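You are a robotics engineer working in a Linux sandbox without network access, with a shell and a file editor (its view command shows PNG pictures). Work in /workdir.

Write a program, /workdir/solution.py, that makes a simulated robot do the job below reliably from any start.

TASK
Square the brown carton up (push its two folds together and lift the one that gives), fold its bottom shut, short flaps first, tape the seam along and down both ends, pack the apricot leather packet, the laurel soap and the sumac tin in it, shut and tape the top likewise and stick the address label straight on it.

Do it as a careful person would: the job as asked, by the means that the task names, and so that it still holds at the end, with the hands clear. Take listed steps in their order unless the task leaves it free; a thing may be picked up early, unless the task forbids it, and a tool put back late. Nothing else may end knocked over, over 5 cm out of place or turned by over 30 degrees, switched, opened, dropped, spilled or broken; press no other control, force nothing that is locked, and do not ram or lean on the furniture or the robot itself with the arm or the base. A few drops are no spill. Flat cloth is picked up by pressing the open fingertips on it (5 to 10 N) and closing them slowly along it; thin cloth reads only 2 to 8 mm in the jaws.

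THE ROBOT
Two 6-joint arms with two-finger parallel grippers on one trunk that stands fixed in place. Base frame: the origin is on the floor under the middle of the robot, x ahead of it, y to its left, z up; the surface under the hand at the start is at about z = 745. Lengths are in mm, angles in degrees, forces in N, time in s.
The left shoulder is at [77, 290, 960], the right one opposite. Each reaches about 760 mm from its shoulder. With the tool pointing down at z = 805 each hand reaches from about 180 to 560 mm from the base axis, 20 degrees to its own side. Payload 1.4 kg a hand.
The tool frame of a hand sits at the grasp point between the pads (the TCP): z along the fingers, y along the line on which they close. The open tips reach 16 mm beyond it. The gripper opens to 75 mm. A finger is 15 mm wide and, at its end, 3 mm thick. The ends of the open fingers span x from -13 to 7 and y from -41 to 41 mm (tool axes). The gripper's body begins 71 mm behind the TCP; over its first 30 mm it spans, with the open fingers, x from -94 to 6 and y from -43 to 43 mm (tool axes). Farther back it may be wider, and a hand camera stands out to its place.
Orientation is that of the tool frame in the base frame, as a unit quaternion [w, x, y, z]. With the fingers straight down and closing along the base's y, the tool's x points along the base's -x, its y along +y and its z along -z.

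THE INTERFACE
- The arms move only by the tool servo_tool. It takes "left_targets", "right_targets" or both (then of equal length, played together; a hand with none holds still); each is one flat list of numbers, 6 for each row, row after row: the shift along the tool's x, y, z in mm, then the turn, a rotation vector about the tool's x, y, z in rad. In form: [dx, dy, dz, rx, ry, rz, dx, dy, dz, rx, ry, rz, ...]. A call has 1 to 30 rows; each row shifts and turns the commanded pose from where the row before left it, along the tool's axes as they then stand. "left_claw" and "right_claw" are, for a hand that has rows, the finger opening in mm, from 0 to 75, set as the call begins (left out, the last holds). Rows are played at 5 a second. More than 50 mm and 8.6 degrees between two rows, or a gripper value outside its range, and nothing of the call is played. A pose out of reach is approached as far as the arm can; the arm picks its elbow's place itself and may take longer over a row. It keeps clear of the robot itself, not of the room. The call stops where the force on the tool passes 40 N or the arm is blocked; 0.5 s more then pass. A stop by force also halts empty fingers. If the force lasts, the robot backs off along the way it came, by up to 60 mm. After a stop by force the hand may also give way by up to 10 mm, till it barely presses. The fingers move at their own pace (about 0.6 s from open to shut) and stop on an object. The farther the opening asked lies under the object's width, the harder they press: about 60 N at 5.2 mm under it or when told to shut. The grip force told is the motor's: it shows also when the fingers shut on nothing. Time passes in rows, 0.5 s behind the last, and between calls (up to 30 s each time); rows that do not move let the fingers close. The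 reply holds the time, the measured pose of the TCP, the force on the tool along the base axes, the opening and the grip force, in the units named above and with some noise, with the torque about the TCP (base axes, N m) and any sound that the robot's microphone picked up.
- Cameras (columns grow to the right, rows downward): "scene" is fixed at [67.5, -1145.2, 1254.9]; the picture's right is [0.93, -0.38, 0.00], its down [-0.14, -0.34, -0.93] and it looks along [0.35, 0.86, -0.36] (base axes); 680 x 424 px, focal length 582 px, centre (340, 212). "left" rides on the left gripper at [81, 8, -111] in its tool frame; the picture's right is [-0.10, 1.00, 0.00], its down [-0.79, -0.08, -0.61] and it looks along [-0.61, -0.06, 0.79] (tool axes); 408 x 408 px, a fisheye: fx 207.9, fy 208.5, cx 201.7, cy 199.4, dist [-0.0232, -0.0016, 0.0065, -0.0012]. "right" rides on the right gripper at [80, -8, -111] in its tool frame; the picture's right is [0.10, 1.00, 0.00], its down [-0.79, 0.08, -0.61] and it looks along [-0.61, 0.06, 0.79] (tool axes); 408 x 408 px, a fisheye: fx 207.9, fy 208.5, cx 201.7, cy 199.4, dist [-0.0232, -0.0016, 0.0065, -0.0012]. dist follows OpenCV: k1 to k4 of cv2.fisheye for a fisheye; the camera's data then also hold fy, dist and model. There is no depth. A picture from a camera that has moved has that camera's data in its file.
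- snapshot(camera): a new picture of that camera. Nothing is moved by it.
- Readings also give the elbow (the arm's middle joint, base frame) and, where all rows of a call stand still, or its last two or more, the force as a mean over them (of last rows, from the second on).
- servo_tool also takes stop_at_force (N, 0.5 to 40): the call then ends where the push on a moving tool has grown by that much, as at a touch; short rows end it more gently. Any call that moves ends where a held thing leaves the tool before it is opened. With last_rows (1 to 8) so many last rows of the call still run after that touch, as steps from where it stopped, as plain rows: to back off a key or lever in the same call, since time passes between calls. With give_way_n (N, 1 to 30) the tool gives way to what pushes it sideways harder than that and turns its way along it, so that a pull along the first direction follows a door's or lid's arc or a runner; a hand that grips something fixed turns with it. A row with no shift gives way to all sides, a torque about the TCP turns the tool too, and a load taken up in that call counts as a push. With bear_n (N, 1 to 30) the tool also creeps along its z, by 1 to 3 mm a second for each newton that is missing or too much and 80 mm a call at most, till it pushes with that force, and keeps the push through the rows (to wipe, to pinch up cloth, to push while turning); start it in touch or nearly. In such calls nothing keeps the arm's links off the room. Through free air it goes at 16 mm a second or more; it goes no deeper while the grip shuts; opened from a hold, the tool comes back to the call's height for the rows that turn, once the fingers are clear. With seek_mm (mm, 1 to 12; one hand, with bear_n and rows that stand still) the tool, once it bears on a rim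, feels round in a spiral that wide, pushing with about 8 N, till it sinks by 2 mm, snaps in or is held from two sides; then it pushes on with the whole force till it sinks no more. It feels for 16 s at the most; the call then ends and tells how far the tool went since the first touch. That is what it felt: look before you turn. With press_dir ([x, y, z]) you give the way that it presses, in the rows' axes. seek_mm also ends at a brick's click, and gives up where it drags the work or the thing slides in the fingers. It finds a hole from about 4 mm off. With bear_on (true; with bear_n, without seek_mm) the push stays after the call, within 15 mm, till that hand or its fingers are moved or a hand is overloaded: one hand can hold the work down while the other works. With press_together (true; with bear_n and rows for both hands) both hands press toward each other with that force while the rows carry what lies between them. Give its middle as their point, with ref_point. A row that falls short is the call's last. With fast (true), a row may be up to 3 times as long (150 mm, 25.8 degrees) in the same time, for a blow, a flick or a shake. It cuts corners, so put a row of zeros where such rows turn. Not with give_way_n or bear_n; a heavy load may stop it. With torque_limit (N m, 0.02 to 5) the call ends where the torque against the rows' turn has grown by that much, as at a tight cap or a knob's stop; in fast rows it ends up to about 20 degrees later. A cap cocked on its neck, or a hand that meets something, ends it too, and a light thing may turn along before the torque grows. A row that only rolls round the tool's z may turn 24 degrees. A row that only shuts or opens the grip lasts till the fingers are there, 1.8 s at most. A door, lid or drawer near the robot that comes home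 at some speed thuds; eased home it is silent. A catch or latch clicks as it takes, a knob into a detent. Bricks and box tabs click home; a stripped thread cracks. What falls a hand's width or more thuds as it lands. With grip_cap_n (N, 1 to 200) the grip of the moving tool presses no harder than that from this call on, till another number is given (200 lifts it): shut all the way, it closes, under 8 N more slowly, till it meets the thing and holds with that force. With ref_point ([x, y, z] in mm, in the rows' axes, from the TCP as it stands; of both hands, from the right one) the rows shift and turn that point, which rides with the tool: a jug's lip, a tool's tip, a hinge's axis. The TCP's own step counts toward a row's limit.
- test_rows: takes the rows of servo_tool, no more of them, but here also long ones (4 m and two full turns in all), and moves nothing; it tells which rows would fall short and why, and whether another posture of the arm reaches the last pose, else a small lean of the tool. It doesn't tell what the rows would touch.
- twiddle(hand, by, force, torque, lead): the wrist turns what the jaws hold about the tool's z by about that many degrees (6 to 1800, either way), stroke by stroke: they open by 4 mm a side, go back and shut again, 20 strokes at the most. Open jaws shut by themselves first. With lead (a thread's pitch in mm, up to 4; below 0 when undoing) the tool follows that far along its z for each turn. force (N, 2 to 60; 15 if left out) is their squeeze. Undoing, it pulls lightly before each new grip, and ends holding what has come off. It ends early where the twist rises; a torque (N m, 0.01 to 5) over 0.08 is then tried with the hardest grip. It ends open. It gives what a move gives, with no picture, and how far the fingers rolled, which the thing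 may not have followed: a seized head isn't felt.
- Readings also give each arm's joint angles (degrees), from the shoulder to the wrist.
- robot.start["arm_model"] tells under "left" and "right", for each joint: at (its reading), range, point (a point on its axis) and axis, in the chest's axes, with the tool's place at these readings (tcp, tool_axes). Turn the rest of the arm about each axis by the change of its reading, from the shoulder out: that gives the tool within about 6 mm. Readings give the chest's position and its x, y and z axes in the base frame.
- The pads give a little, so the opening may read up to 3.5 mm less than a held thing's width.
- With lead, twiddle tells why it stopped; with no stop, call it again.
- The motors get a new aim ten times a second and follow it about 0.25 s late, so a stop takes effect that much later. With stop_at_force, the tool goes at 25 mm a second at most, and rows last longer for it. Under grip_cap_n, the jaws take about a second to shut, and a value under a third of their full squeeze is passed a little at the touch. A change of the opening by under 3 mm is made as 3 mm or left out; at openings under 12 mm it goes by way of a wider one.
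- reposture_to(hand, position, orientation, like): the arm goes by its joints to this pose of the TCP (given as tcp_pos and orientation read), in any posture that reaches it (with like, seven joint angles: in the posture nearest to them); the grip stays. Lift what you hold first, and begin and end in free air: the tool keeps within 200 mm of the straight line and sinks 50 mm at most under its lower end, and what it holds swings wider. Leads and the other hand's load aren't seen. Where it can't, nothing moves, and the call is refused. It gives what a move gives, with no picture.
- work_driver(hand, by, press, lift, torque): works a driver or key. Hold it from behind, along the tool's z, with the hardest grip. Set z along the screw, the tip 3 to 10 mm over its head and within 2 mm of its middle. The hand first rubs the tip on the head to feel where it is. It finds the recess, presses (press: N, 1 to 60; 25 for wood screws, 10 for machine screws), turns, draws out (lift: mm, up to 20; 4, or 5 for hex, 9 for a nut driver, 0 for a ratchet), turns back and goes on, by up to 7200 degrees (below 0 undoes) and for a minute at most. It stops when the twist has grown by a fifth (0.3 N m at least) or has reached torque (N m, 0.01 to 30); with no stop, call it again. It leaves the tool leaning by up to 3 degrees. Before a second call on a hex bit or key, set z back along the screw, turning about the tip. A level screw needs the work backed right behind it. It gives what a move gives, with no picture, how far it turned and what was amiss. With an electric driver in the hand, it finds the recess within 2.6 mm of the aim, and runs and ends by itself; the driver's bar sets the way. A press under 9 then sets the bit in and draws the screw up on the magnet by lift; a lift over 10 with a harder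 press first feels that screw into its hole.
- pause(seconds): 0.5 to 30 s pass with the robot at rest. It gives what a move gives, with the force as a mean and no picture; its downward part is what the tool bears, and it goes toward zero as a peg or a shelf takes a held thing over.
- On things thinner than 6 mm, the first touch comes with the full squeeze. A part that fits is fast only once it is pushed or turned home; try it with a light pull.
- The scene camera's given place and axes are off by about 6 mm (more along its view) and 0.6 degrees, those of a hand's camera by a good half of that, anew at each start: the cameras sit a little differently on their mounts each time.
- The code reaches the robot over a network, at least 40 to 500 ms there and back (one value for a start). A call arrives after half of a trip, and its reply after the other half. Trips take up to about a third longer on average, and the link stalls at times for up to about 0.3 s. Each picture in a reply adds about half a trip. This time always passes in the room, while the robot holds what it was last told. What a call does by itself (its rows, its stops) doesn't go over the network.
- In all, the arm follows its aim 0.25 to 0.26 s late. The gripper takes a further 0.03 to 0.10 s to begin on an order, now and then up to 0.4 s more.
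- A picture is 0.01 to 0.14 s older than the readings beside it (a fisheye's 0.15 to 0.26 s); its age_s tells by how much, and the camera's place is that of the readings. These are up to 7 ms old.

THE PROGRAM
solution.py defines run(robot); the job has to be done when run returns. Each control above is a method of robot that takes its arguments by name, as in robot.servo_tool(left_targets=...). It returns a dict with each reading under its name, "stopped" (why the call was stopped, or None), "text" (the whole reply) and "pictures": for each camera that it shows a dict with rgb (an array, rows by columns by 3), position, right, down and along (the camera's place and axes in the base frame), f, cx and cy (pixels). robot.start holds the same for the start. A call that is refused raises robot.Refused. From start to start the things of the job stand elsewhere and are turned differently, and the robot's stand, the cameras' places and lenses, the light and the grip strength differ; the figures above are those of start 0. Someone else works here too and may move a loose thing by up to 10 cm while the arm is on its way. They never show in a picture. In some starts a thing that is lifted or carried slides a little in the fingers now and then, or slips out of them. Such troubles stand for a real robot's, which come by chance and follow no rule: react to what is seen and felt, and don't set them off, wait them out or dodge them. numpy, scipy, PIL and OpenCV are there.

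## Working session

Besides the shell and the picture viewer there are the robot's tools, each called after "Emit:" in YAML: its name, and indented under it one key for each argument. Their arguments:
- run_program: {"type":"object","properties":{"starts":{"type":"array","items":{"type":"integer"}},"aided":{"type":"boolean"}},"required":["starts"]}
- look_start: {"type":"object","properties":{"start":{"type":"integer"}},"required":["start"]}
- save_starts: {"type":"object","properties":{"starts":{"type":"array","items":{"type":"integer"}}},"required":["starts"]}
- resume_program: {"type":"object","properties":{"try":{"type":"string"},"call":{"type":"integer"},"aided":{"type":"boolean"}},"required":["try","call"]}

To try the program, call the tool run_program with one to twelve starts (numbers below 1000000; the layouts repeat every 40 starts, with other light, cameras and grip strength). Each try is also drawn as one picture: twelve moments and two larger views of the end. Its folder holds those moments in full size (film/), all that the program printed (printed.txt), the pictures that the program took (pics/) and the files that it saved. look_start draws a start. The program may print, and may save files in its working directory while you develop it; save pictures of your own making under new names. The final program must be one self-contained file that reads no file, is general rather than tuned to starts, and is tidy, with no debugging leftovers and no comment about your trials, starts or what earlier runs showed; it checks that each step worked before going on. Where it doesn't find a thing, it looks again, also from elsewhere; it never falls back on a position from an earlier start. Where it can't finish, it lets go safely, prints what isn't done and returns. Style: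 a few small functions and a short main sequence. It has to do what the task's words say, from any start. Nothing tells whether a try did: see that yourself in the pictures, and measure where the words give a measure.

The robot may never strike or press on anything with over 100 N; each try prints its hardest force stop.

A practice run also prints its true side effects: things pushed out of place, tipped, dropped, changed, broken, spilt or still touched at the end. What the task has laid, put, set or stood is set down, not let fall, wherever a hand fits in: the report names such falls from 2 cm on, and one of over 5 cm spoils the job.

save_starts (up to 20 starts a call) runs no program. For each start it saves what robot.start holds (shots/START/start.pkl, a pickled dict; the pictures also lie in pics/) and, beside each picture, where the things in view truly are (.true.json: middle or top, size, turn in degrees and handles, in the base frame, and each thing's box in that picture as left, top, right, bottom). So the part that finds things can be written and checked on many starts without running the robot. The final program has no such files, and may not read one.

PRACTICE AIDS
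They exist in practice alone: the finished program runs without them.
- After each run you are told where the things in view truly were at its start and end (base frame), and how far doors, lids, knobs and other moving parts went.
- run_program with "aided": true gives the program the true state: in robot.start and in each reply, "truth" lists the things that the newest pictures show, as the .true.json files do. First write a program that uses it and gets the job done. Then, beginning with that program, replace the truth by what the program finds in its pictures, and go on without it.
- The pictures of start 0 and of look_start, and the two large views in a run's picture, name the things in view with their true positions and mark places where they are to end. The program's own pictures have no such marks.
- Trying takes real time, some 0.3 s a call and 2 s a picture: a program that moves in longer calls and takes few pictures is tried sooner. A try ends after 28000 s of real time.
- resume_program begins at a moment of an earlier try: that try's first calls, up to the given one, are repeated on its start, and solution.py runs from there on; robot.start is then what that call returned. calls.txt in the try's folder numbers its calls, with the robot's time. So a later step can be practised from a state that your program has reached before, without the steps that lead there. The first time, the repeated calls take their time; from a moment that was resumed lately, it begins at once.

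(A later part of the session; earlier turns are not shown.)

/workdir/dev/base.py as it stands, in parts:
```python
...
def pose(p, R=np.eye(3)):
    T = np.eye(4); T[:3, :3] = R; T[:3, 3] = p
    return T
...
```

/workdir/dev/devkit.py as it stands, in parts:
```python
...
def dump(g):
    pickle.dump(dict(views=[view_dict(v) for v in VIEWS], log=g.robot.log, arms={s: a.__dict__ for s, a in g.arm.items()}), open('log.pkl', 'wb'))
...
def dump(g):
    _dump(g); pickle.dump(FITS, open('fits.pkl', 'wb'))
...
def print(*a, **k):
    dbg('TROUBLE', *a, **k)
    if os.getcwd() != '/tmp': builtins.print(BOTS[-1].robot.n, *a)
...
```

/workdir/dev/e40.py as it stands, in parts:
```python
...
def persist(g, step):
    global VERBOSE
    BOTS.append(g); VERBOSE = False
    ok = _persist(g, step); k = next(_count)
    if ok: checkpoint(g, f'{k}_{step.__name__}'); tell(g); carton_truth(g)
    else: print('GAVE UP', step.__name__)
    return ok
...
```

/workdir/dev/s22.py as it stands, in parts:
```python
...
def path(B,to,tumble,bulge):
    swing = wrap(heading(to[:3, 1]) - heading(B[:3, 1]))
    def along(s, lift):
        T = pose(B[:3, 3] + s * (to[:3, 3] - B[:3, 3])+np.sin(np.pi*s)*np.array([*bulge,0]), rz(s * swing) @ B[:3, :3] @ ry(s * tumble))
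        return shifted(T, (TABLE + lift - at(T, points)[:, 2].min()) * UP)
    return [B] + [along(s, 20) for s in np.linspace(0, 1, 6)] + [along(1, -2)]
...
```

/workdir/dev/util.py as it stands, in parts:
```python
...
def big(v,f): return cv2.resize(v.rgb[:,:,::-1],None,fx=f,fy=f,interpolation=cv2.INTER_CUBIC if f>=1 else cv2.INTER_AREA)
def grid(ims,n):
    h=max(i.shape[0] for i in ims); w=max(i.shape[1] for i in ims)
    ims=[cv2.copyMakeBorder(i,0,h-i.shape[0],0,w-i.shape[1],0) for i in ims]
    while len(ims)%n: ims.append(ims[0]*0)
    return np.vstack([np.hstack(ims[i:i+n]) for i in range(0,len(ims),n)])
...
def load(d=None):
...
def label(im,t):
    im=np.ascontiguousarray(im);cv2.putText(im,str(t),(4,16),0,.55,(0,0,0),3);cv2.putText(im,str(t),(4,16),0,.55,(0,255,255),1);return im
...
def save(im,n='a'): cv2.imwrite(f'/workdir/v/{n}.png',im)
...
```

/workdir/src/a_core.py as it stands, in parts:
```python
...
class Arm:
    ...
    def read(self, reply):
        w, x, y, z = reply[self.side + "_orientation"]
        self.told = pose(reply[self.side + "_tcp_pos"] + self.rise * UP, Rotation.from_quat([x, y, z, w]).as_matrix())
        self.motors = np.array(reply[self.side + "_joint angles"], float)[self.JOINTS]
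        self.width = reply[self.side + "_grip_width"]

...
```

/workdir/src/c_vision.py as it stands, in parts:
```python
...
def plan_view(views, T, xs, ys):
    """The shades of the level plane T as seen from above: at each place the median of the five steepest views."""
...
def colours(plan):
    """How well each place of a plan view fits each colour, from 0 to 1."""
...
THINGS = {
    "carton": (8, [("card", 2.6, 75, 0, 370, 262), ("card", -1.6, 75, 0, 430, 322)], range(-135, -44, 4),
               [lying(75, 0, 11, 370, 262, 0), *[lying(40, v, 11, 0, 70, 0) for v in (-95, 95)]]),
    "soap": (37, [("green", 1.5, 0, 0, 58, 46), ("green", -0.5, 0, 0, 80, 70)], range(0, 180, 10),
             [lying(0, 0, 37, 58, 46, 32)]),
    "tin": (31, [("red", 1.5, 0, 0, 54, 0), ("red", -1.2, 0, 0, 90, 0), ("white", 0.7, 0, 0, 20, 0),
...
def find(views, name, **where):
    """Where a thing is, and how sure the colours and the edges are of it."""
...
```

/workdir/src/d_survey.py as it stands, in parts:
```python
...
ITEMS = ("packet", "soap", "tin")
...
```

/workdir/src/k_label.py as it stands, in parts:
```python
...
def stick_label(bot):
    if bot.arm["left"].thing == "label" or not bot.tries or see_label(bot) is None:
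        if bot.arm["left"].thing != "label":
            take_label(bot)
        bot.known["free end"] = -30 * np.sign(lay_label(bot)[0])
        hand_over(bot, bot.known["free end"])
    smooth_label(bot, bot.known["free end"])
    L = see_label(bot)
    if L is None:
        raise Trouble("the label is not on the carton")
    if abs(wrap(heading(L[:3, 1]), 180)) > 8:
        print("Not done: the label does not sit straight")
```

```bash
cd /workdir && cat src/j_pack.py; grep -h " inside " runs/09[0134]_*/dev.txt runs/089*/dev.txt | awk '{print $1, $3}' | sort | awk '{a[$1]=a[$1]" "$2} END{for(k in a) print k, a[k]}'; cd dev; cat > s43.py <<'E'
from util import *
V,arms,L=load('094_start1022')
vs=[v for v in V if v.arm and 428<v.n<436]
save(grid([label(big(v,1.5),v.n) for v in vs],3))
E
python3 s43.py
```

```text
# ---------------------------------------------------------------- packing

# For each item: its hand, the turns to grip it at, its way in, and the hand's pitch and slant in the carton.
# The hand just fits between the short flaps; the way is x above the flaps, between them and at the bottom, and y.
PACKING = {"packet": ("left", (0, 180), (8, 4, 0, -37), 0, -18),
           "soap": ("right", (0, 180, 90, 270), (8, 4, -4, 30), 0, 14),
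           "tin": ("right", (0, 25, -25, 50, -50), (68, 59, 59, 30), 34, 14)}


def around(p, R):
    """The pose of a hand that has the point p between its pads."""
    return pose(p - R @ [-3, 0, 8], R)


def grip_for(bot, name):
    side, turns, _, pitch, _ = PACKING[name]
    T = bot.known[name] if name != "tin" else pose(bot.known[name][:3, 3])

    def ways():
        for slant, askew, tilt, about in itertools.product((0, 10, -10), (0, 18, -18), (pitch, 10, 20, 30), turns):
            grip = around(at(T, [0, 0, 17 + abs(slant) / 2]), T[:3, :3] @ rz(about + askew) @ rx(slant) @ hand(0, tilt))
            yield [grip, back(grip, 50), back(grip, 100)]

    return bot.choose(side, ways(), (name, *TRAYS, "table"), enough=10)[0]


def pick(bot, side, name):
    """Takes an item, after making sure from just above it that it still lies there."""
    see(bot, side, name)
    for _ in range(4):
        before = bot.known[name]
        bot.go(side, back(grip_for(bot, name), 100), 75, hold=2)
        T, score, quality = find([bot.look(side)], name, near=before[:2, 3], reach=(100, 100))
        dbg(name, T[:3, 3], heading(T[:3, 0]).round(), round(score, 2), round(quality, 2))
        if score > 0.6 and quality > 0.4 and gap(before, T)[0] < 13 or gap(before, see(bot, side, name))[0] < 12:
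            break
    grip = grip_for(bot, name)
    bot.go(side, back(grip, 80))
    bot.settle(side, back(grip, 45))
    bot.move(**{side: grip}, speed=60, hold=1)
    width = bot.grip(side, 0, 8, grip_cap_n=30)
    snap(bot, "gripped")
    if width < 25:
        raise Dropped(f"the {name} is not between the fingers")
    del bot.room[name]
    bot.arm[side].carry(name, 0.8, load=[(x, 0, 8, 27) for x in ((-32, 0, 32) if name == "packet" else (0,))])
    bot.move(**{side: back(grip, 100)}, speed=80, hold=1)
    if bot.arm[side].width < 25:
        raise Dropped(f"the {name} has not come up with the hand")


def way_in(bot, name):
    """Poses that lead an item from above the flaps down to its place."""
    side, _, (high, low, end, y), pitch, slant = PACKING[name]
    B = bot.known["box"]

    def ways():
        R, tipping = B[:3, :3] @ rx(slant) @ hand(0, pitch), rz(bot.arm[side].bearing(B[:3, 3])) @ [0, -1, 0]
        for lean in range(0, 41, 8):
            yield [around(at(B, [x, y * aside, z]), turn(tipping, lean * part) @ R) for x, aside, z, part in (
                (high, 0.6, 185, 1), (high, 0.7, 120, 0.5), (high, 0.8, 55, 0.05), (low, 0.9, 5, 0), (end, 1, -25, 0))]

    return bot.choose(side, ways(), ("carton", "table"), enough=30)


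def put_in(bot, side, name, way):
    bot.go(side, way[0])
    bot.move(**{side: way[1:]}, speed=70, hold=1)
    snap(bot, "in")
    bot.arm[side].carry()
    bot.move(**{side: shifted(way[-1], -12 * UP)}, speed=25, hold=2)
    if bot.arm[side].width < 25:
        raise Dropped(f"the {name} is no longer between the fingers")
    bot.grip(side, min(bot.arm[side].width + 11, 75), 5, grip_cap_n=200)
    bot.move(**{side: way[::-1]}, speed=80, hold=2)


def lies_inside(bot, side, name):
    """Looks into the carton from where the hand is."""
    B, (z, patches, yaws, _) = bot.known["box"], THINGS[name]
    score, T = spot([bot.look(side)], TABLE + z + 2, patches, yaws, near=B[:2, 3], reach=(130, 110))
    dbg(name, "inside", round(score, 2), at(inv(B), T[:3, 3]))
    return score > 0.35 and (np.abs(at(inv(B), T[:3, 3])[:2]) < [100, 65]).all()


def pack_item(bot, name):
    """Brings an item into the carton; if it slips out of the fingers, looks where it fell and takes it again."""
    side = PACKING[name][0]
    bot.go(other(side), REST)
    way = way_in(bot, name)
    for _ in range(5):
        if name not in bot.room:
            bot.go(side, way[0], 60, hold=2)
            if lies_inside(bot, side, name):
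                return
            note(bot, name, bot.known[name])
        try:
            pick(bot, side, name)
            put_in(bot, side, name, way)
        except Dropped as trouble:
            print(trouble)
            bot.arm[side].carry()
            bot.known[name] = pose([*bot.arm[side].true()[:2, 3], TABLE])
            bot.move(**{side: shifted(bot.arm[side].goal, 40 * UP)}, grip_cap_n=200)
    raise Trouble(f"the {name} keeps slipping out of the fingers")


def pack(bot):
    for name in ITEMS:
        if name not in bot.known["packed"]:
            pack_item(bot, name)
            bot.known["packed"].append(name)
    see_box(bot)
tin  0.0 0.01 0.6 0.61 0.62 0.62 0.62 0.63 0.63 0.64 0.64 0.64 0.65 0.65 0.65 0.67 0.67 0.69 0.7 0.7 0.7 0.7 0.72 0.72 0.74 0.77 0.77 0.79 0.79 0.8 0.8 0.83 0.83 0.83 0.85 0.85 0.86 0.87 0.87 0.88 0.89 0.89 0.89 0.91 0.91 0.92 0.95 0.96 0.97 0.99 1.04 1.05 1.07 1.09 1.12 1.14
soap  0.05 0.05 1.05 1.16 1.17 1.17 1.17 1.18 1.18 1.18 1.18 1.18 1.18 1.18 1.19 1.19 1.19 1.19 1.19 1.19 1.19 1.19 1.19 1.19 1.19 1.19 1.19 1.19 1.19 1.19 1.19 1.19 1.19 1.19 1.2 1.2 1.2 1.2 1.2 1.2 1.2 1.2 1.2 1.2 1.2 1.2 1.2 1.2 1.2 1.21 1.21 1.21 1.21 1.21 1.21 1.22
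packet  0.55 0.57 0.57 0.57 0.59 0.59 0.6 0.6 0.6 0.6 0.61 0.61 0.61 0.61 0.62 0.62 0.62 0.62 0.62 0.63 0.63 0.63 0.63 0.63 0.63 0.63 0.63 0.64 0.64 0.64 0.64 0.64 0.64 0.64 0.65 0.65 0.65 0.65 0.65 0.65 0.65 0.65 0.65 0.66 0.66 0.66 0.66 0.66 0.66 0.66 0.67 0.67 0.67 0.68 0.68 0.69 0.75
```

View /workdir/v/a.png

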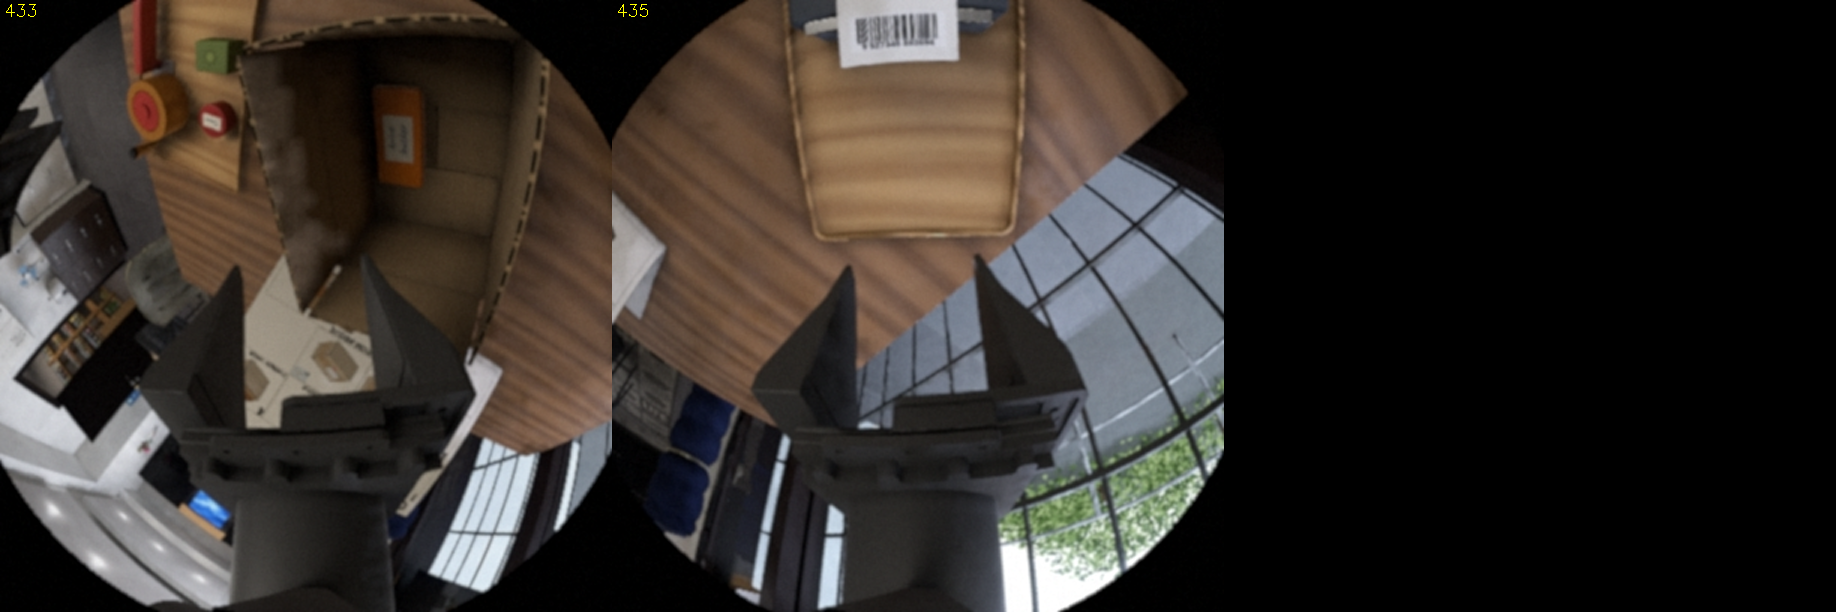

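```bash
cd /workdir/dev; cat > s43.py <<'E'
from util import *
V,arms,L=load('094_start1051')
for n,name,r in L:
    if 338<=n<=363 and name!='snapshot': print(n,name,r['time'],np.round(r['left_tcp_pos']),r['left_grip_width'],np.round(r['right_tcp_pos']),r['right_grip_width'],r['stopped'] or '',re.findall('heard.*',r['text']))
vs=[v for v in V if 340<v.n<376]
save(grid([label(big(v,1),v.n) for v in vs],3))
E
python3 s43.py; for s in ../runs/094*; do grep -ho "^-[0-9]*:.* free l" $s/dev.txt | cut -c1-110; done
```

```text
338 servo_tool 732.8 [ 390.  371. 1006.] 33.6 [ 417. -336.  814.] 50.0  []
339 servo_tool 733.6 [ 390.  371. 1006.] 33.6 [ 422. -334.  811.] 50.0  []
340 servo_tool 734.4 [ 390.  371. 1006.] 33.6 [ 422. -335.  812.] 50.0  []
341 servo_tool 736.2 [ 390.  371. 1006.] 33.6 [ 418. -335.  776.] 50.0  []
342 servo_tool 738.4 [ 390.  371. 1006.] 33.6 [ 417. -335.  776.] 21.9  []
344 servo_tool 741.0 [ 390.  371. 1006.] 33.6 [ 422. -336.  871.] 21.9  []
345 servo_tool 745.8 [ 390.  371. 1006.] 33.6 [ 398. -240. 1088.] 21.9  []
347 servo_tool 747.5 [ 390.  370. 1006.] 75.0 [ 398. -240. 1088.] 21.9  []
348 servo_tool 751.5 [ 329.  -95. 1020.] 75.0 [ 398. -240. 1089.] 21.9  []
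349 servo_tool 753.3 [330. -96. 998.] 75.0 [ 398. -240. 1089.] 21.9  []
350 servo_tool 754.7 [328. -97. 980.] 75.0 [ 398. -240. 1089.] 21.9  []
351 servo_tool 755.9 [329. -99. 963.] 75.0 [ 398. -240. 1089.] 21.9  []
352 servo_tool 757.1 [ 327. -100.  955.] 74.9 [ 398. -240. 1089.] 21.9  []
353 servo_tool 758.1 [324. -99. 950.] 74.9 [ 398. -241. 1089.] 21.9  []
354 servo_tool 765.1 [324. -99. 949.] 74.9 [ 479. -102. 1244.] 21.9  []
355 servo_tool 769.6 [ 336. -112.  969.] 75.0 [ 502.  -33. 1108.] 0.0 stopped in row 18 (right hand): the held thing left the tool; the commanded pose is now the measured one ['heard: thud, thud']
357 servo_tool 770.5 [ 336. -112.  969.] 75.0 [ 501.  -32. 1107.] 0.0  []
358 servo_tool 774.0 [ 336. -112.  969.] 75.0 [ 494.  -94. 1142.] 0.0  []
359 servo_tool 774.8 [ 337. -111.  971.] 75.0 [ 494.  -94. 1142.] 0.0  []
360 servo_tool 778.3 [ 284.  -78. 1001.] 75.0 [ 494.  -94. 1142.] 0.0  []
361 servo_tool 781.7 [ 284.  -78. 1001.] 75.0 [ 394. -368. 1005.] 0.0  []
362 reposture_to 782.5 [ 284.  -78. 1001.] 75.0 [ 395. -370. 1006.] 0.0  []
363 servo_tool 786.3 [ 387.  379. 1015.] 75.0 [ 396. -370. 1007.] 0.0  []
-12:-10/3 3:-17/4 18:-8/-4 33:-2/-3 48:1/-4 63:0/-4 78:-3/-5 90:-2/-6 90:-2/-6 260 free l
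-15:-11/3 0:-19/8 15:-11/3 30:-4/-0 45:-0/-5 60:-1/-7 75:-5/-7 90:-1/-9 90:-1/-7 259 free l
-16:-11/4 -1:-17/6 14:-10/0 29:-4/-3 44:0/-7 59:-1/-9 74:-5/-10 89:-2/-11 90:-2/-10 90:-1/-9 317 free l
-14:-11/5 1:-17/5 16:-10/-2 31:-4/-5 46:-2/-5 61:-2/-6 76:-5/-6 90:-3/-7 90:-3/-7 280 free l
-13:-11/4 2:-17/4 17:-9/-0 32:-3/-2 47:0/-3 62:-0/-4 77:-4/-5 90:1/-7 90:1/-6 313 free l
-9:-8/3 6:-12/2 21:-5/-3 36:-0/-6 51:0/-7 66:-0/-8 81:-6/-9 90:1/-9 90:1/-7 320 free l
-13:-11/3 2:-15/4 17:-8/-1 32:-2/-5 47:1/-5 62:-1/-5 77:-5/-6 90:-1/-7 90:-1/-7 283 free l
-15:-12/3 0:-19/6 15:-10/-0 30:-4/-2 45:-1/-5 60:0/-7 75:-5/-8 90:0/-9 90:-0/-8 278 free l
-14:-9/4 1:-15/4 16:-8/-1 31:-2/-4 46:-0/-7 61:-0/-8 76:-4/-9 90:-0/-10 90:0/-10 365 free l
-12:-11/5 3:-16/4 18:-7/-2 33:-1/-5 48:-0/-5 63:-1/-6 78:-3/-8 90:0/-9 90:0/-8 261 free l
```

View /workdir/v/a.png

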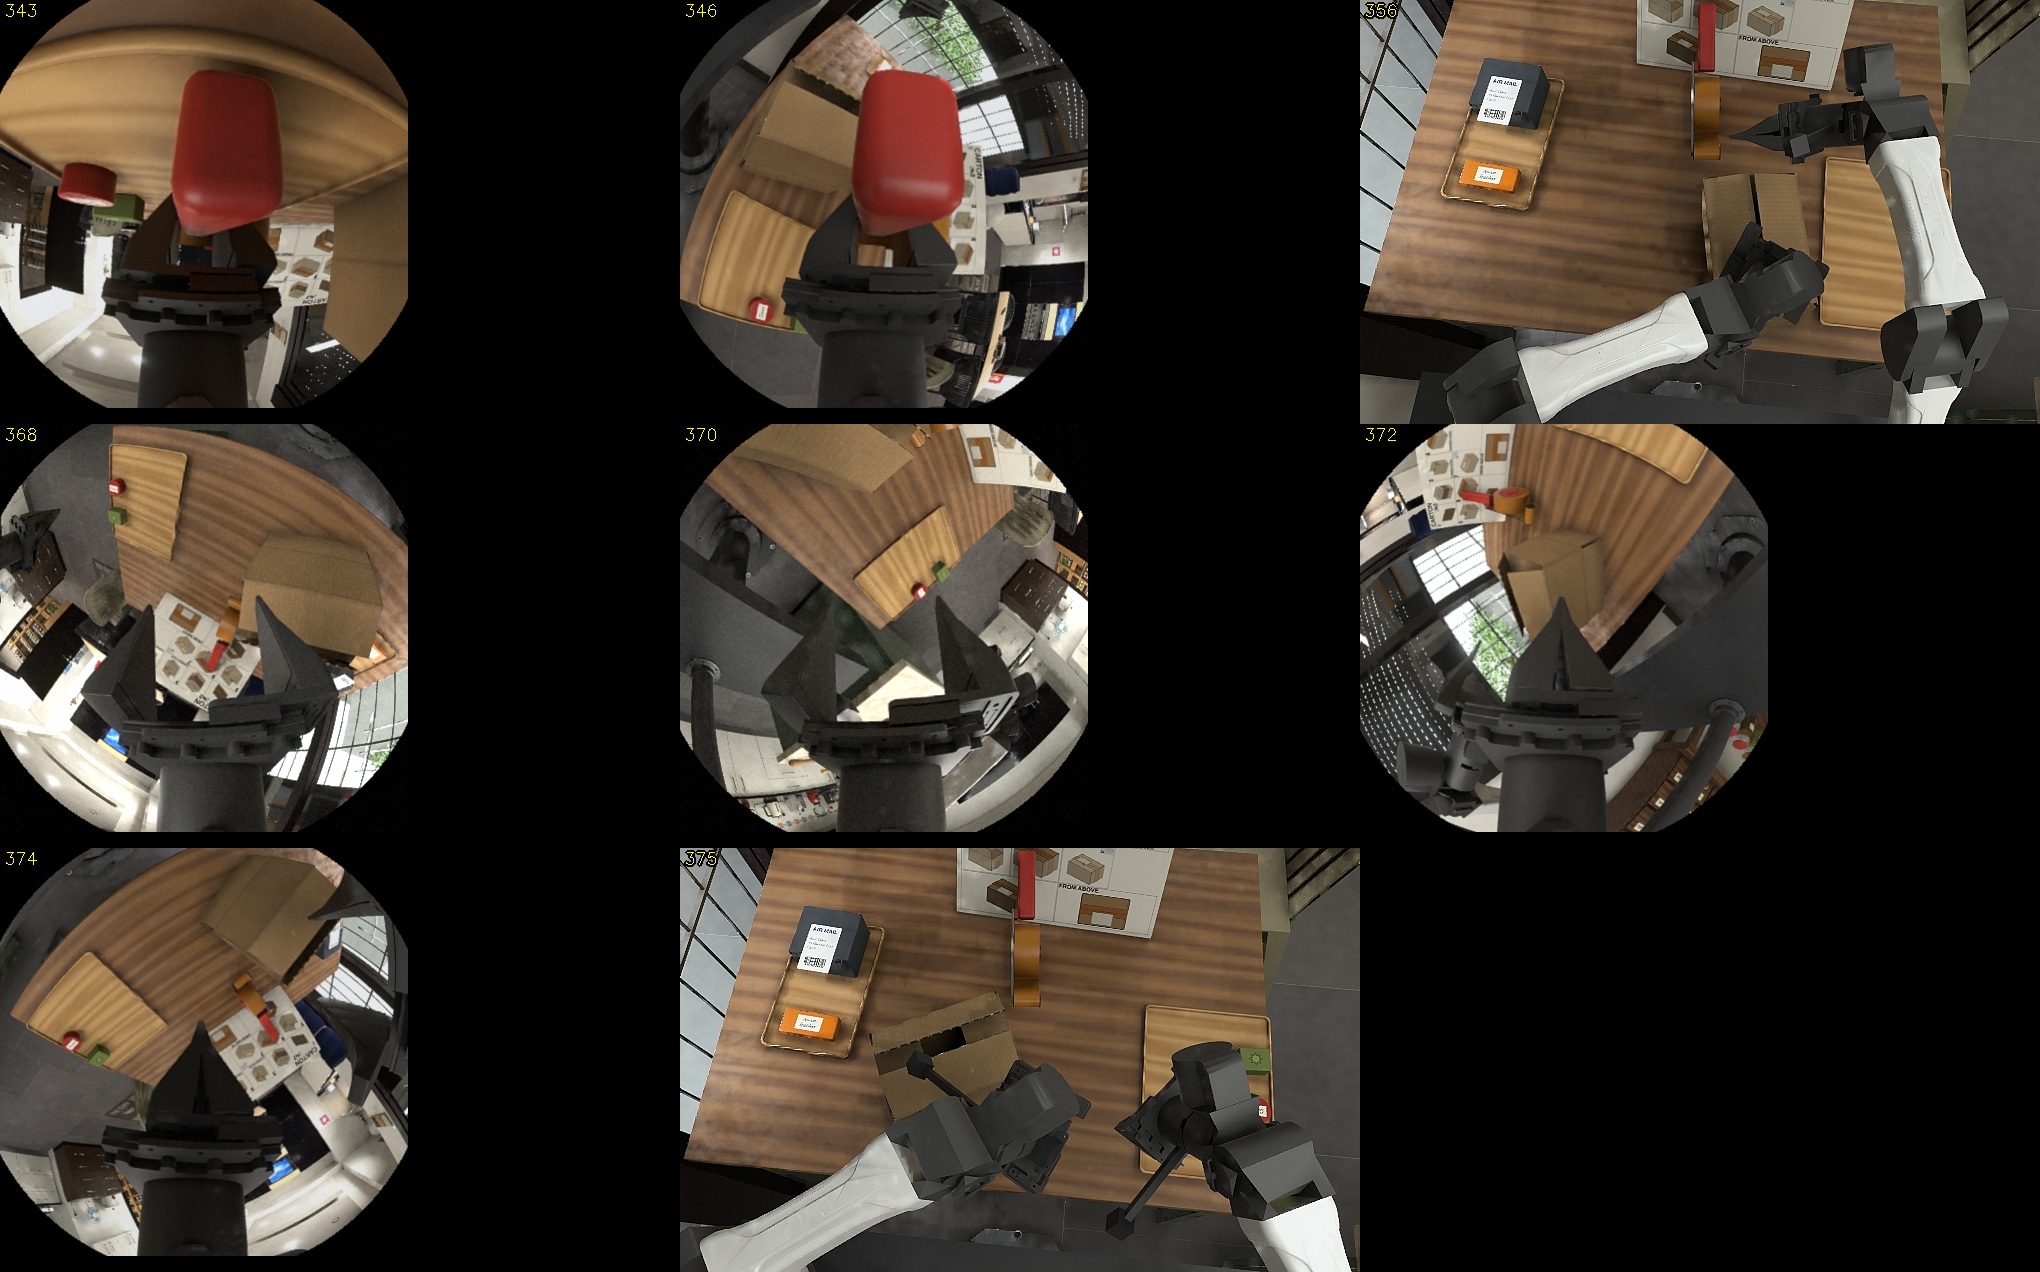

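```bash
cd /workdir/dev; cat > s43.py <<'E'
from util import *
for p in sorted(glob.glob('/workdir/runs/094_*')):
    L=pickle.load(open(p+'/log.pkl','rb'))['log']; out=[]
    for i,(n,name,r) in enumerate(L):
        if name=='servo_tool' and 21<r['right_grip_width']<23 and r['time']-L[i-1][2].get('time',0)>4 and r['left_grip_width']>70 and r['left_tcp_pos'][1]<0 and r['right_tcp_pos'][2]>1000 and len(out)<3:
            out.append(f"{n} {r['time']-L[i-1][2]['time']:.1f}s {np.round(r['right_tcp_pos'])}")
    print(p[-9:],*out)
L=pickle.load(open('/workdir/runs/094_start1051/log.pkl','rb'))['log']
for n in (353,354): print(L[n][2]['text'][:900])
E
python3 s43.py; grep -h -B1 -A3 "held thing left" ../runs/0[89]*/dev.txt | grep -v "^--" | grep "STOP\|^\['\|trouble" | cut -c1-170
```

```text
  call 431 STOP stopped in row 4 (right hand): the held thing left the tool; the commanded pose is now the measured one
  call 252 STOP stopped in row 9 (right hand): the held thing left the tool; the commanded pose is now the measured one
253 trouble l [ 323.   15. 1108.] e[0. 0. 0.] a0 P[0. 0. 0.] w50 r [ 418. -455.  883.] e[0. 0. 0.] a0 P[0. 0. 0.] w0
  call 568 STOP stopped in row 5 (right hand): the held thing left the tool; the commanded pose is now the measured one
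  call 618 STOP stopped in row 5 (right hand): the held thing left the tool; the commanded pose is now the measured one
  call 69 STOP stopped in row 26 (left hand): the held thing left the tool; the commanded pose is now the measured one
['make_room', 'bring_tray', 'drag_tray', 'move', 'play', '<genexpr>', '_spy_send', 'send']
70 trouble l [445. 644. 775.] e[0. 0. 0.] a0 P[0. 0. 0.] w0 r [ 378. -370. 1003.] e[0. 0. 0.] a0 P[0. 0. 0.] w20
  call 414 STOP stopped in row 4 (left hand): the held thing left the tool; the commanded pose is now the measured one
  call 616 STOP stopped in row 9 (right hand): the held thing left the tool; the commanded pose is now the measured one
  call 698 STOP stopped in row 8 (right hand): the held thing left the tool; the commanded pose is now the measured one
  call 711 STOP stopped in row 6 (right hand): the held thing left the tool; the commanded pose is now the measured one
  call 70 STOP stopped in row 15 (left hand): the held thing left the tool; the commanded pose is now the measured one
['make_room', 'bring_tray', 'drag_tray', 'move', 'play', '<genexpr>', '_spy_send', 'send']
71 trouble l [513. 455. 771.] e[0. 0. 0.] a0 P[0. 0. 0.] w0 r [ 379. -370. 1001.] e[0. 0. 0.] a0 P[0. 0. 0.] w20
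  call 841 STOP stopped in row 6 (right hand): the held thing left the tool; the commanded pose is now the measured one
['return_gun', 'shift_gun', 'move', 'play', '<genexpr>', '_spy_send', 'send']
842 trouble l [ 367.  143. 1050.] e[0. 0. 0.] a0 P[0. 0. 0.] w10 r [ 386. -205.  836.] e[0. 0. 0.] a0 P[0. 0. 0.] w0
  call 467 STOP stopped in row 4 (right hand): the held thing left the tool; the commanded pose is now the measured one
  call 461 STOP stopped in row 6 (right hand): the held thing left the tool; the commanded pose is now the measured one
  call 401 STOP stopped in row 5 (left hand): the held thing left the tool; the commanded pose is now the measured one
  call 285 STOP stopped in row 8 (right hand): the held thing left the tool; the commanded pose is now the measured one
  call 480 STOP stopped in row 6 (right hand): the held thing left the tool; the commanded pose is now the measured one
  call 447 STOP stopped in row 12 (right hand): the held thing left the tool; the commanded pose is now the measured one
  call 647 STOP stopped in row 13 (right hand): the held thing left the tool; the commanded pose is now the measured one
  call 82 STOP stopped in row 3 (right hand): the held thing left the tool; the commanded pose is now the measured one
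['hook_flap', 'move', 'play', '<genexpr>', '_spy_send', 'send']
83 trouble l [478. -26. 775.] e[0. 0. 0.] a0 P[0. 0. 0.] w50 r [362. -90. 814.] e[0. 0. 0.] a0 P[0. 0. 0.] w0
  call 495 STOP stopped in row 6 (right hand): the held thing left the tool; the commanded pose is now the measured one
  call 550 STOP stopped in row 6 (right hand): the held thing left the tool; the commanded pose is now the measured one
  call 355 STOP stopped in row 18 (right hand): the held thing left the tool; the commanded pose is now the measured one
['tape', 'tape_far_end', 'go', 'play', '<genexpr>', '_spy_send', 'send']
  call 132 STOP stopped in row 1 (right hand): the held thing left the tool; the commanded pose is now the measured one
['rack_gun', 'shift_gun', 'lay_gun', 'move', 'play', '<genexpr>', '_spy_send', 'send']
133 trouble l [ 379.  366. 1003.] e[0. 0. 0.] a0 P[0. 0. 0.] w21 r [ 382. -304.  860.] e[0. 0. 0.] a0 P[0. 0. 0.] w0
  File "/workdir/dev/s43.py", line 6, in <module>
    out.append(f"{n} {r['time']-L[i-1][2]['time']:.1f}s {np.round(r['right_tcp_pos'])}")
                                ~~~~~~~~~^^^^^^^^
KeyError: 'time'
```

```bash
cd /workdir/dev; sed -i "s/L\[i-1\]\[2\].get('time',0)/L[i-1][2].get('time',1e9)/" s43.py; python3 s43.py
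```

```text
start1017 294 6.9s [ 460. -114. 1273.] 295 4.2s [ 483.  -49. 1069.] 322 4.2s [ 173. -104. 1095.]
start1022 292 6.8s [ 541. -443. 1093.] 293 6.5s [ 422. -108. 1304.]
start1023 351 6.8s [ 484.  -68. 1159.] 378 6.6s [ 176. -110. 1105.] 704 4.3s [ 439. -230. 1016.]
start1041 308 4.2s [ 379. -242. 1090.] 314 7.2s [ 494. -114. 1227.] 315 4.8s [ 489.  -47. 1065.]
start1049 346 6.8s [ 467.  -96. 1252.] 347 4.4s [ 482.  -32. 1070.] 374 4.4s [ 178. -103. 1104.]
start1051 354 7.0s [ 479. -102. 1244.]
start1066 317 6.8s [ 481. -118. 1244.] 318 4.2s [ 496.  -54. 1063.] 345 4.1s [ 184. -113. 1097.]
start1073 312 6.9s [ 520. -274. 1222.] 313 5.9s [ 502.  -34. 1075.] 651 4.1s [ 440. -224. 1018.]
start1077
_start181 393 4.1s [ 393. -241. 1090.] 399 6.7s [ 474.  -99. 1254.] 400 4.4s [ 494.  -34. 1078.]
4_start43
4_start65 294 6.9s [ 388.  -92. 1307.] 295 6.6s [ 426. -109. 1295.] 323 4.2s [ 176. -105. 1102.]
time: 765.1
left_tcp_pos: [324.4, -98.9, 949.2]
left_orientation: [0.319, 0.219, 0.916, -0.104]
left_wrist_force: [-0.4, 0.3, 21.7]
left_torque: [-0.02, -0.08, -0.1]
left_grip_width: 74.9
left_grasp_force: 0.1
left_joint angles: [60.2, 22.4, 0.0, 90.1, 31.9, 107.7, 27.6]
left_elbow: [119.8, 195.1, 1204.0]
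right_tcp_pos: [479.1, -101.6, 1243.5]
right_orientation: [0.0, 0.339, 0.776, 0.531]
right_wrist_force: [-6.2, 0.0, -9.2]
right_torque: [-0.01, 0.15, -0.02]
right_grip_width: 21.9
right_grasp_force: 54.0
right_joint angles: [5.5, 29.2, 0.0, 34.7, 70.9, 38.2, 75.6]
right_elbow: [208.1, -286.0, 1190.1]
right joints allow a turn about the tool's z of: [40.0, -10.0]
chest position: [-0.3, -0.1, 960.0]
chest axes: [[1.0, 0.0, 0.0002], [0.0, 1.0, -0.0001], [-0.0002, 0.0001, 1.0]]
time: 769.6
left_tcp_pos: [336.2, -111.6, 969.2]
left_orientation: [0.357, 0.203, 0.903, -0.129]
left_wrist_force: [0.2, 1.6, 2.2]
left_mean force: [0.53, -0.82, 21.98]
left_torque: [-0.07, 0.01, 0.06]
left_grip_width: 75.0
left_grasp_force: 0.0
left_joint angles: [60.2, 21.6, 0.0, 89.4, 27.9, 109.1, 27.7]
left_elbow: [117.9, 198.1, 1205.9]
right_tcp_pos: [501.5, -33.4, 1108.2]
right_orientation: [-0.167, 0.441, 0.754, 0.457]
right_wrist_force: [-0.2, 0.0, 0.3]
right_mean force: [0.9, -0.59, 2.06]
right_torque: [-0.02, -0.02, -0.03]
right_grip_width: 0.0
right_grasp_force: 36.8
right_joint angles: [13.4, 33.3, 0.0, 59.5, 54.2, 38.8, 90.2]
right_elbow: [220.1, -261.7, 1180.9]
right joints allow a turn about the tool's z of: [20.0, -80.0]
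chest position: [-0.1, -0.2, 960.0]
chest axes: [[1.0, 0.0, 0.0], [0.0, 1.0, 0.0], [0.0, 0.0, 1.0]]
heard: thud, thud
stopped in row 18 (right hand): the
```

```bash
cd /workdir/dev; cat > s43.py <<'E'
from util import *
import collections
C=collections.Counter()
for p in sorted(glob.glob('/workdir/runs/09[0134]_*')+glob.glob('/workdir/runs/08[89]_*')):
    if not os.path.exists(p+'/dev.txt'): continue
    T=open(p+'/dev.txt').read().split('\n'); ck=''
    for i,l in enumerate(T):
        if l.startswith('checkpoint'): ck=l.split()[1]
        if l.startswith('centre'):
            nx=[x for x in T[i+1:i+4] if x.startswith('box') or 'TROUBLE' in x][:1]
            print(p.split('/')[-1].replace('_start',' '),ck,re.sub(r'(\.\d)\d+',r'\1',l[7:]),nx[0][:60] if nx else '')
        if 'TROUBLE' in l and 'Done.' not in l and 'Not done' not in l and '088' not in p: C[l[l.find('TROUBLE')+8:][:70],p.split('/')[-1].replace('_start',':')]+=1
D=collections.defaultdict(list)
for (a,b),n in C.items(): D[a].append(b+(f'x{n}' if n>1 else ''))
for a in sorted(D): print(a,*D[a])
E
python3 s43.py; cp s43.py troubles.py; cat ../src/d_trays.py
```

```text
088 195 12_pack [410.9 -70.3 802.7] 14.6 box [0.463]
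088 25 12_pack [409.6 -67.1 804.2] 13.8 box [0.493]
088 30 12_pack [410.5 -68.2 806.1] 13.9 box [0.438]
088 32 12_pack [409.9 -70.1 804. ] 13.2 box [0.456]
088 43 12_pack [410.7 -68.5 804.5] 13.3 box [0.453]
089 181 12_pack [424.7 -92.4 800.7] 22.5 TROUBLE fold_short: the left hand cannot reach [376. -37. 96
089 181 12_pack [424.8 -91.9 800.4] 22.6 TROUBLE fold_short: the left hand cannot reach [376. -37. 96
089 181 12_pack [425.1 -92.1 800.2] 22.4 TROUBLE fold_short: the left hand cannot reach [377. -37. 96
090 169 6_stand_up [380.7 -81.6 876.1] 22.8 [20, -117, 20, 20, -99] box [0.414, 0.414]
093 1017 6_stand_up [349.9  75.4 875. ] 12.8 [20, -61, 20, 20, -63] TROUBLE fold_short: the left flap is not between the fingers
093 1017 6_stand_up [438.6 -50.1 876.5] 12.2 [20, -94, 20, 20, -102] box [0.339, 0.379]
093 1017 6_stand_up [277.2  42.3 880.2] 12.8 [20, -57, 20, 20, -52] TROUBLE fold_short: the left flap is not between the fingers
093 1022 12_pack [466.7 -56.6 799.5] 17.2 [20, -81, 20, 20, -77] box [0.481]
093 1022 12_pack [461.4 -62.9 799.6] 15.1 [20, -82, 20, 20, -81] box [0.475, 0.472]
094 43 7_fold_short [ 435.4 -117.4  875.8] 6.1 [-150, 20, -133, -257, 20] TROUBLE fold_long: the right flap is not between the fingers
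094 43 7_fold_short [ 454.8 -147.1  875.4] 9.0 [-98, 20, -100, -95, 20] TROUBLE fold_long: the right flap is not between the fingers
094 43 7_fold_short [ 465.5 -172.   874.1] 8.1 [-107, 20, -116, -113, 20] box [0.25, 0.412]
GAVE UP fold_long 094:43
GAVE UP fold_short 089:181 093:1017 093:1022
GAVE UP pack 090:128 094:1022
GAVE UP push_carton_aside 089:181 094:1051
GAVE UP rack_gun 094:1077
GAVE UP return_gun 089:181 089:83 094:1051 094:1077
GAVE UP return_trays 090:221
GAVE UP tape 089:83 094:1051
fold_long: the finger has slid off the left flap 094:43
fold_long: the left flap does not fold 089:181
fold_long: the right flap is not between the fingers 094:43x2
fold_long: the right hand has no room to work 094:43
fold_short: the far flap does not fold 090:169x2 093:1022x4
fold_short: the left flap is not between the fingers 093:1017x2
fold_short: the left hand cannot reach [376. -37. 968.] 089:181x2
fold_short: the left hand cannot reach [377. -37. 968.] 089:181
fold_short: the near flap is not between the fingers 089:181 093:1017x2
hook_flap: the fingers do not get under the flap 093:1039
hook_flap: what the right hand held has slipped out 093:1013
lay_on_end: the left hand was stopped on its way 093:1014 093:1016 093:1035 093:1039
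make_room: the label tray's rim is not between the fingers 090:221x2
pack: the left hand cannot reach [443. -86. 995.] 090:86
pack: the left hand has no room to work 090:128x3
pack: the packet is not to be seen 094:1022x4
pack: the soap is not to be seen 089:68 090:128
push_carton_aside: the carton is not to be seen 094:1051x4
push_carton_aside: the right hand cannot reach [ 471. -203.  853.] 089:181
push_carton_aside: the right hand cannot reach [ 471. -204.  854.] 089:181x3
rack_gun: the gun is not to be seen 094:1077x4
rack_gun: the tape gun's handle is not between the fingers 090:171
rack_gun: what the right hand held has slipped out 094:181
return_gun: the carton is not to be seen 094:1051x3
return_gun: the gun is not to be seen 094:1051 094:1077x4
return_gun: the right hand has no room to work 089:181x4 089:83x4
return_trays: the label tray's rim is not between the fingers 090:221x4 094:181
tape: a hand has met something 089:72x2
tape: no tape is laid on the far end 089:70
tape: row 1 steps farther than a row can; nothing moved 089:72
tape: the carton is not to be seen 094:1051x3
tape: the right hand has no room to work 089:83x4
tape: what the right hand held has slipped out 094:1051
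the soap is no longer between the fingers 090:128
the soap is not between the fingers 089:68
what the right hand held has slipped out 089:83x2 093:1016 093:1035


# ---------------------------------------------------------------- making room

def rim_grips(name):
    """Poses of a hand that pinches a tray's rim, in the tray's frame; those near the middle of a side come first."""
    size = TRAYS[name][3]
    for lean, along, tilt, about, flip in itertools.product((0, 12), (0, 30, -30, 70, -70, 105, -105), (0, 22, 40),
                                                            (0, 90, 180, 270), (0, 180)):
        length, width = size[::-1] if about % 180 else size
        if abs(along) < length / 2 - 25:
            yield pose(R=rz(about)) @ tip([along, width / 2 - 3, 5], rx(-lean) @ hand(flip, tilt), x=3 * (tilt > 0))


def drag_tray(bot, name, to):
    """Pinches a tray's rim, slides the tray with the things on it, and looks where it got to."""
    def ways():
        for grip in rim_grips(name):
            lever = np.cross((T @ grip)[:3, 3] - T[:3, 3], way)[2]
            if abs(lever) < 115 and (T @ grip)[1, 3] > bot.known["edge"] + 10:
                if bot.ease(side, [to @ grip, back(to @ grip, 60)], set(bot.room) - {"trunk", "wall"}) > 10:
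                    yield [back(T @ grip, 60), T @ grip]

    side, T = TRAYS[name][0], bot.known[name]
    way = unit(to[:3, 3] - T[:3, 3])
    bot.go(other(side), REST)
    bot.grip(side, 20 + 5 * bot.tries)
    above, grip = bot.choose(side, ways(), (name, "table"), enough=6, least=-6)
    dbg("rim", at(inv(T), grip[:3, 3]), (inv(T) @ grip)[:3, 2])
    bot.go(side, above)
    bot.settle(side, back(grip, 25))
    bot.move(**{side: grip, side + "_push": -(3 + bot.tries) * UP}, speed=30, hold=2)
    if not 2 < bot.grip(side, 0, 5) < 12:
        raise Trouble(f"the {name}'s rim is not between the fingers")
    bot.arm[side].carry(name)
    snap(bot, "rim")
    end = to @ inv(T) @ grip
    bot.move(**{side: blend(grip, end, 0.1), side + "_push": 3 * way}, speed=20)
    bot.move(**{side: end}, speed=30, spin=6, hold=3)
    snap(bot, "slid")
    bot.move(**{side: end @ inv(bot.arm[side].true()) @ end}, speed=30, spin=6, hold=3)
    guess = bot.arm[side].true() @ inv(grip) @ T
    snap(bot, "slid")
    let_go(bot, side, 18)
    guess = pose([*guess[:2, 3], TABLE], rz(heading(guess[:3, 0])))
    note_tray(bot, name, guess)
    see_tray(bot, name)


def note_tray(bot, name, T):
    shift = pose([*T[:2, 3], TABLE], T[:3, :3]) @ inv(bot.known[name])
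    for thing in {name, *TRAYS[name][1]} & set(bot.room):
        note(bot, thing, shift @ bot.known[thing])


def see_tray(bot, name):
    T = bot.known[name]
    views = [peek(bot, TRAYS[name][0], T[:3, 3], 320, rolls) for rolls in ((40, 20, 0), (-40, -20, 0))]
    T, quality = search(views, T, PARTS[name], [blend(*bot.known["moves"][name], s) for s in np.linspace(0, 1, 9)])
    dbg(name, T[:3, 3], heading(T[:3, 0]).round(), round(quality, 2))
    if quality < 0.3:
        raise Trouble(f"the {name} is not to be seen")
    note_tray(bot, name, T)


def bring_tray(bot, name, to):
    def astray():
        return np.linalg.norm(at(bot.known[name], rim) - at(to, rim), axis=1).max()

    rim = outline(PARTS[name])[0]
    for allowed in (22, 32):
        if astray() > allowed:
            drag_tray(bot, name, to)
    if astray() > 42:
        raise Trouble(f"the {name} does not slide")


def make_room(bot):
    """Slides the gun's tray aside if it cramps the work, and the other one nearer if the packet is out of reach."""
    known = bot.known
    bot.meet(REST, REST, (0, 0))
    if "moves" not in known:
        known["moves"], T = {}, known["gun tray"]
        if at(T, outline(PARTS["gun tray"])[0])[:, 1].max() > -190:
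            square = rz(180 * round(heading(T[:3, 0]) / 180))
            known["moves"]["gun tray"] = T, pose([min(T[0, 3], 470), max(-345, known["edge"] + 55), TABLE], square)
        elif handiness(bot, roomy_place(bot, known["carton"])) < 10:
            known["moves"]["gun tray"] = T, shifted(T, [0, -40, 0])
        beyond = np.linalg.norm(known["packet"][:2, 3] - [60, 300]) - 520
        if beyond > 25:
            known["moves"]["label tray"] = known["label tray"], shifted(known["label tray"], [-1.1 * beyond, 0, 0])
    for name, (_, to) in known["moves"].items():
        if bot.tries:
            see_tray(bot, name)
        bring_tray(bot, name, to)


def push_carton_aside(bot):
    """Pushes the carton to the left with two fingertips, if the gun's tray or its handle's swing needs the room."""
    known, needed = bot.known, []
    if "box" not in known:
        return
    if "gun tray" in known["moves"]:
        needed.append(at(known["moves"]["gun tray"][0], outline(PARTS["gun tray"])[0])[:, 1].max() + 15)
    if gap(known["rack"], known["gun home"])[1] > 60:
        needed.append(known["gun tray"][1, 3] + 270)
    B, way = known["box"], max(needed, default=-np.inf) - outline(bot.room["carton"])[0][:, 1].min()
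    if way > 0:
        (clear, start), by = backstop(bot), (way + 12) * B[:3, 1] / B[1, 1]
        bot.meet(REST, clear, (None, 70))
        bot.move(right=[start, shifted(start, by)], speed=40, hold=2)
        bot.move(right=shifted(start, by - 30 * B[:3, 1]))
        note_box(bot, shifted(B, by), bot.known["upper"])
        see_box(bot)


def return_trays(bot):
    for name, (home, _) in bot.known.get("moves", {}).items():
        see_tray(bot, name)
        bring_tray(bot, name, home)
```

```bash
cd /workdir/dev; cat > s43.py <<'E'
from util import *
S=[]
for p in sorted(glob.glob('/workdir/runs/09[34]_*')):
    t=open(p+'/dev.txt').read(); f=glob.glob(p+'/ck_11_set*')
    if not f: continue
    V,arms,L=load(p); B=pickle.load(open(f[0],'rb'))['known']['box']
    for m in re.finditer(r'\n(\d+) in l.*\n(?:.*\n)??(\w+) inside (\S+)',t):
        v=[v for v in V if v.arm and v.n>int(m[1])][0]; S.append((p[-4:],m[2],float(m[3]),B,v))
pickle.dump([(a,b,c,B,{n:plan_view([v],B@pose([0,0,THINGS[n][0]-57]),range(-108,109,2),range(-72,73,2)) for n in ITEMS}) for a,b,c,B,v in S],open('/tmp/inside.pkl','wb'))
E
python3 s43.py; cat > s44.py <<'E'
from util import *
S=pickle.load(open('/tmp/inside.pkl','rb')); ims=[]
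np.set_printoptions(precision=2)
for a,n,sc,B,P in S:
    if n=='packet':
        p=P[n]; ims.append(label(np.hstack([np.uint8(np.clip(128+200*p[...,::-1]*[.5,1,1],0,255)),np.uint8(255*colours(p)['orange'])[...,None].repeat(3,2)]),a))
        print(a,sc,np.median(p[30:40,10:28].reshape(-1,3),0),np.percentile(p[:,40:].reshape(-1,3),98,axis=0),np.median(p[:,40:].reshape(-1,3),0))
save(grid(ims,7))
E
python3 s44.py
```

```text
1012 0.68 [ 0.4   0.66 -0.97] [ 0.11  0.14 -0.38] [-0.02 -0.   -0.71]
1013 0.63 [ 0.39  0.56 -0.98] [ 0.11  0.11 -0.36] [-0.03 -0.03 -0.68]
1014 0.63 [ 0.38  0.61 -0.98] [ 0.13  0.18 -0.3 ] [-0.03 -0.02 -0.62]
1015 0.63 [ 0.38  0.54 -0.82] [ 0.12  0.17 -0.23] [-0.02 -0.02 -0.55]
1016 0.62 [ 0.38  0.57 -0.86] [ 0.11  0.18 -0.23] [-0.02 -0.02 -0.49]
1020 0.66 [ 0.4   0.6  -0.96] [ 0.13  0.22 -0.24] [-0.02 -0.01 -0.56]
1022 0.63 [ 0.4   0.51 -1.09] [ 0.1   0.14 -0.33] [-0.01  0.05 -0.64]
1023 0.6 [ 0.38  0.57 -0.82] [ 0.11  0.18 -0.16] [-0.03 -0.03 -0.49]
1024 0.62 [ 0.39  0.58 -0.94] [ 0.13  0.22 -0.21] [-0.03 -0.03 -0.53]
1035 0.75 [ 0.36  0.48 -0.47] [0.07 0.11 0.01] [-0.04 -0.02 -0.28]
1039 0.59 [ 0.4   0.58 -0.88] [ 0.12  0.2  -0.21] [-0.02 -0.02 -0.52]
1017 0.65 [ 0.35  0.53 -0.9 ] [ 0.09  0.19 -0.35] [-0.03 -0.   -0.64]
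1022 0.64 [ 0.4   0.58 -1.1 ] [ 0.1   0.14 -0.39] [-0.01  0.05 -0.7 ]
1023 0.65 [ 0.39  0.58 -0.9 ] [ 0.11  0.18 -0.21] [-0.02 -0.03 -0.54]
1041 0.63 [ 0.38  0.62 -0.86] [ 0.1   0.12 -0.26] [-0.02 -0.02 -0.56]
1049 0.62 [ 0.35  0.54 -0.76] [ 0.06  0.12 -0.2 ] [-0.05 -0.03 -0.51]
1066 0.64 [ 0.37  0.6  -0.95] [ 0.11  0.13 -0.35] [-0.03 -0.02 -0.66]
1073 0.64 [ 0.38  0.62 -0.9 ] [ 0.12  0.1  -0.23] [-0.03 -0.02 -0.58]
t181 0.57 [ 0.34  0.47 -0.7 ] [ 0.08  0.14 -0.17] [-0.06 -0.05 -0.5 ]
rt65 0.66 [ 0.4   0.56 -0.99] [ 0.15  0.18 -0.3 ] [-0.01 -0.02 -0.63]
```

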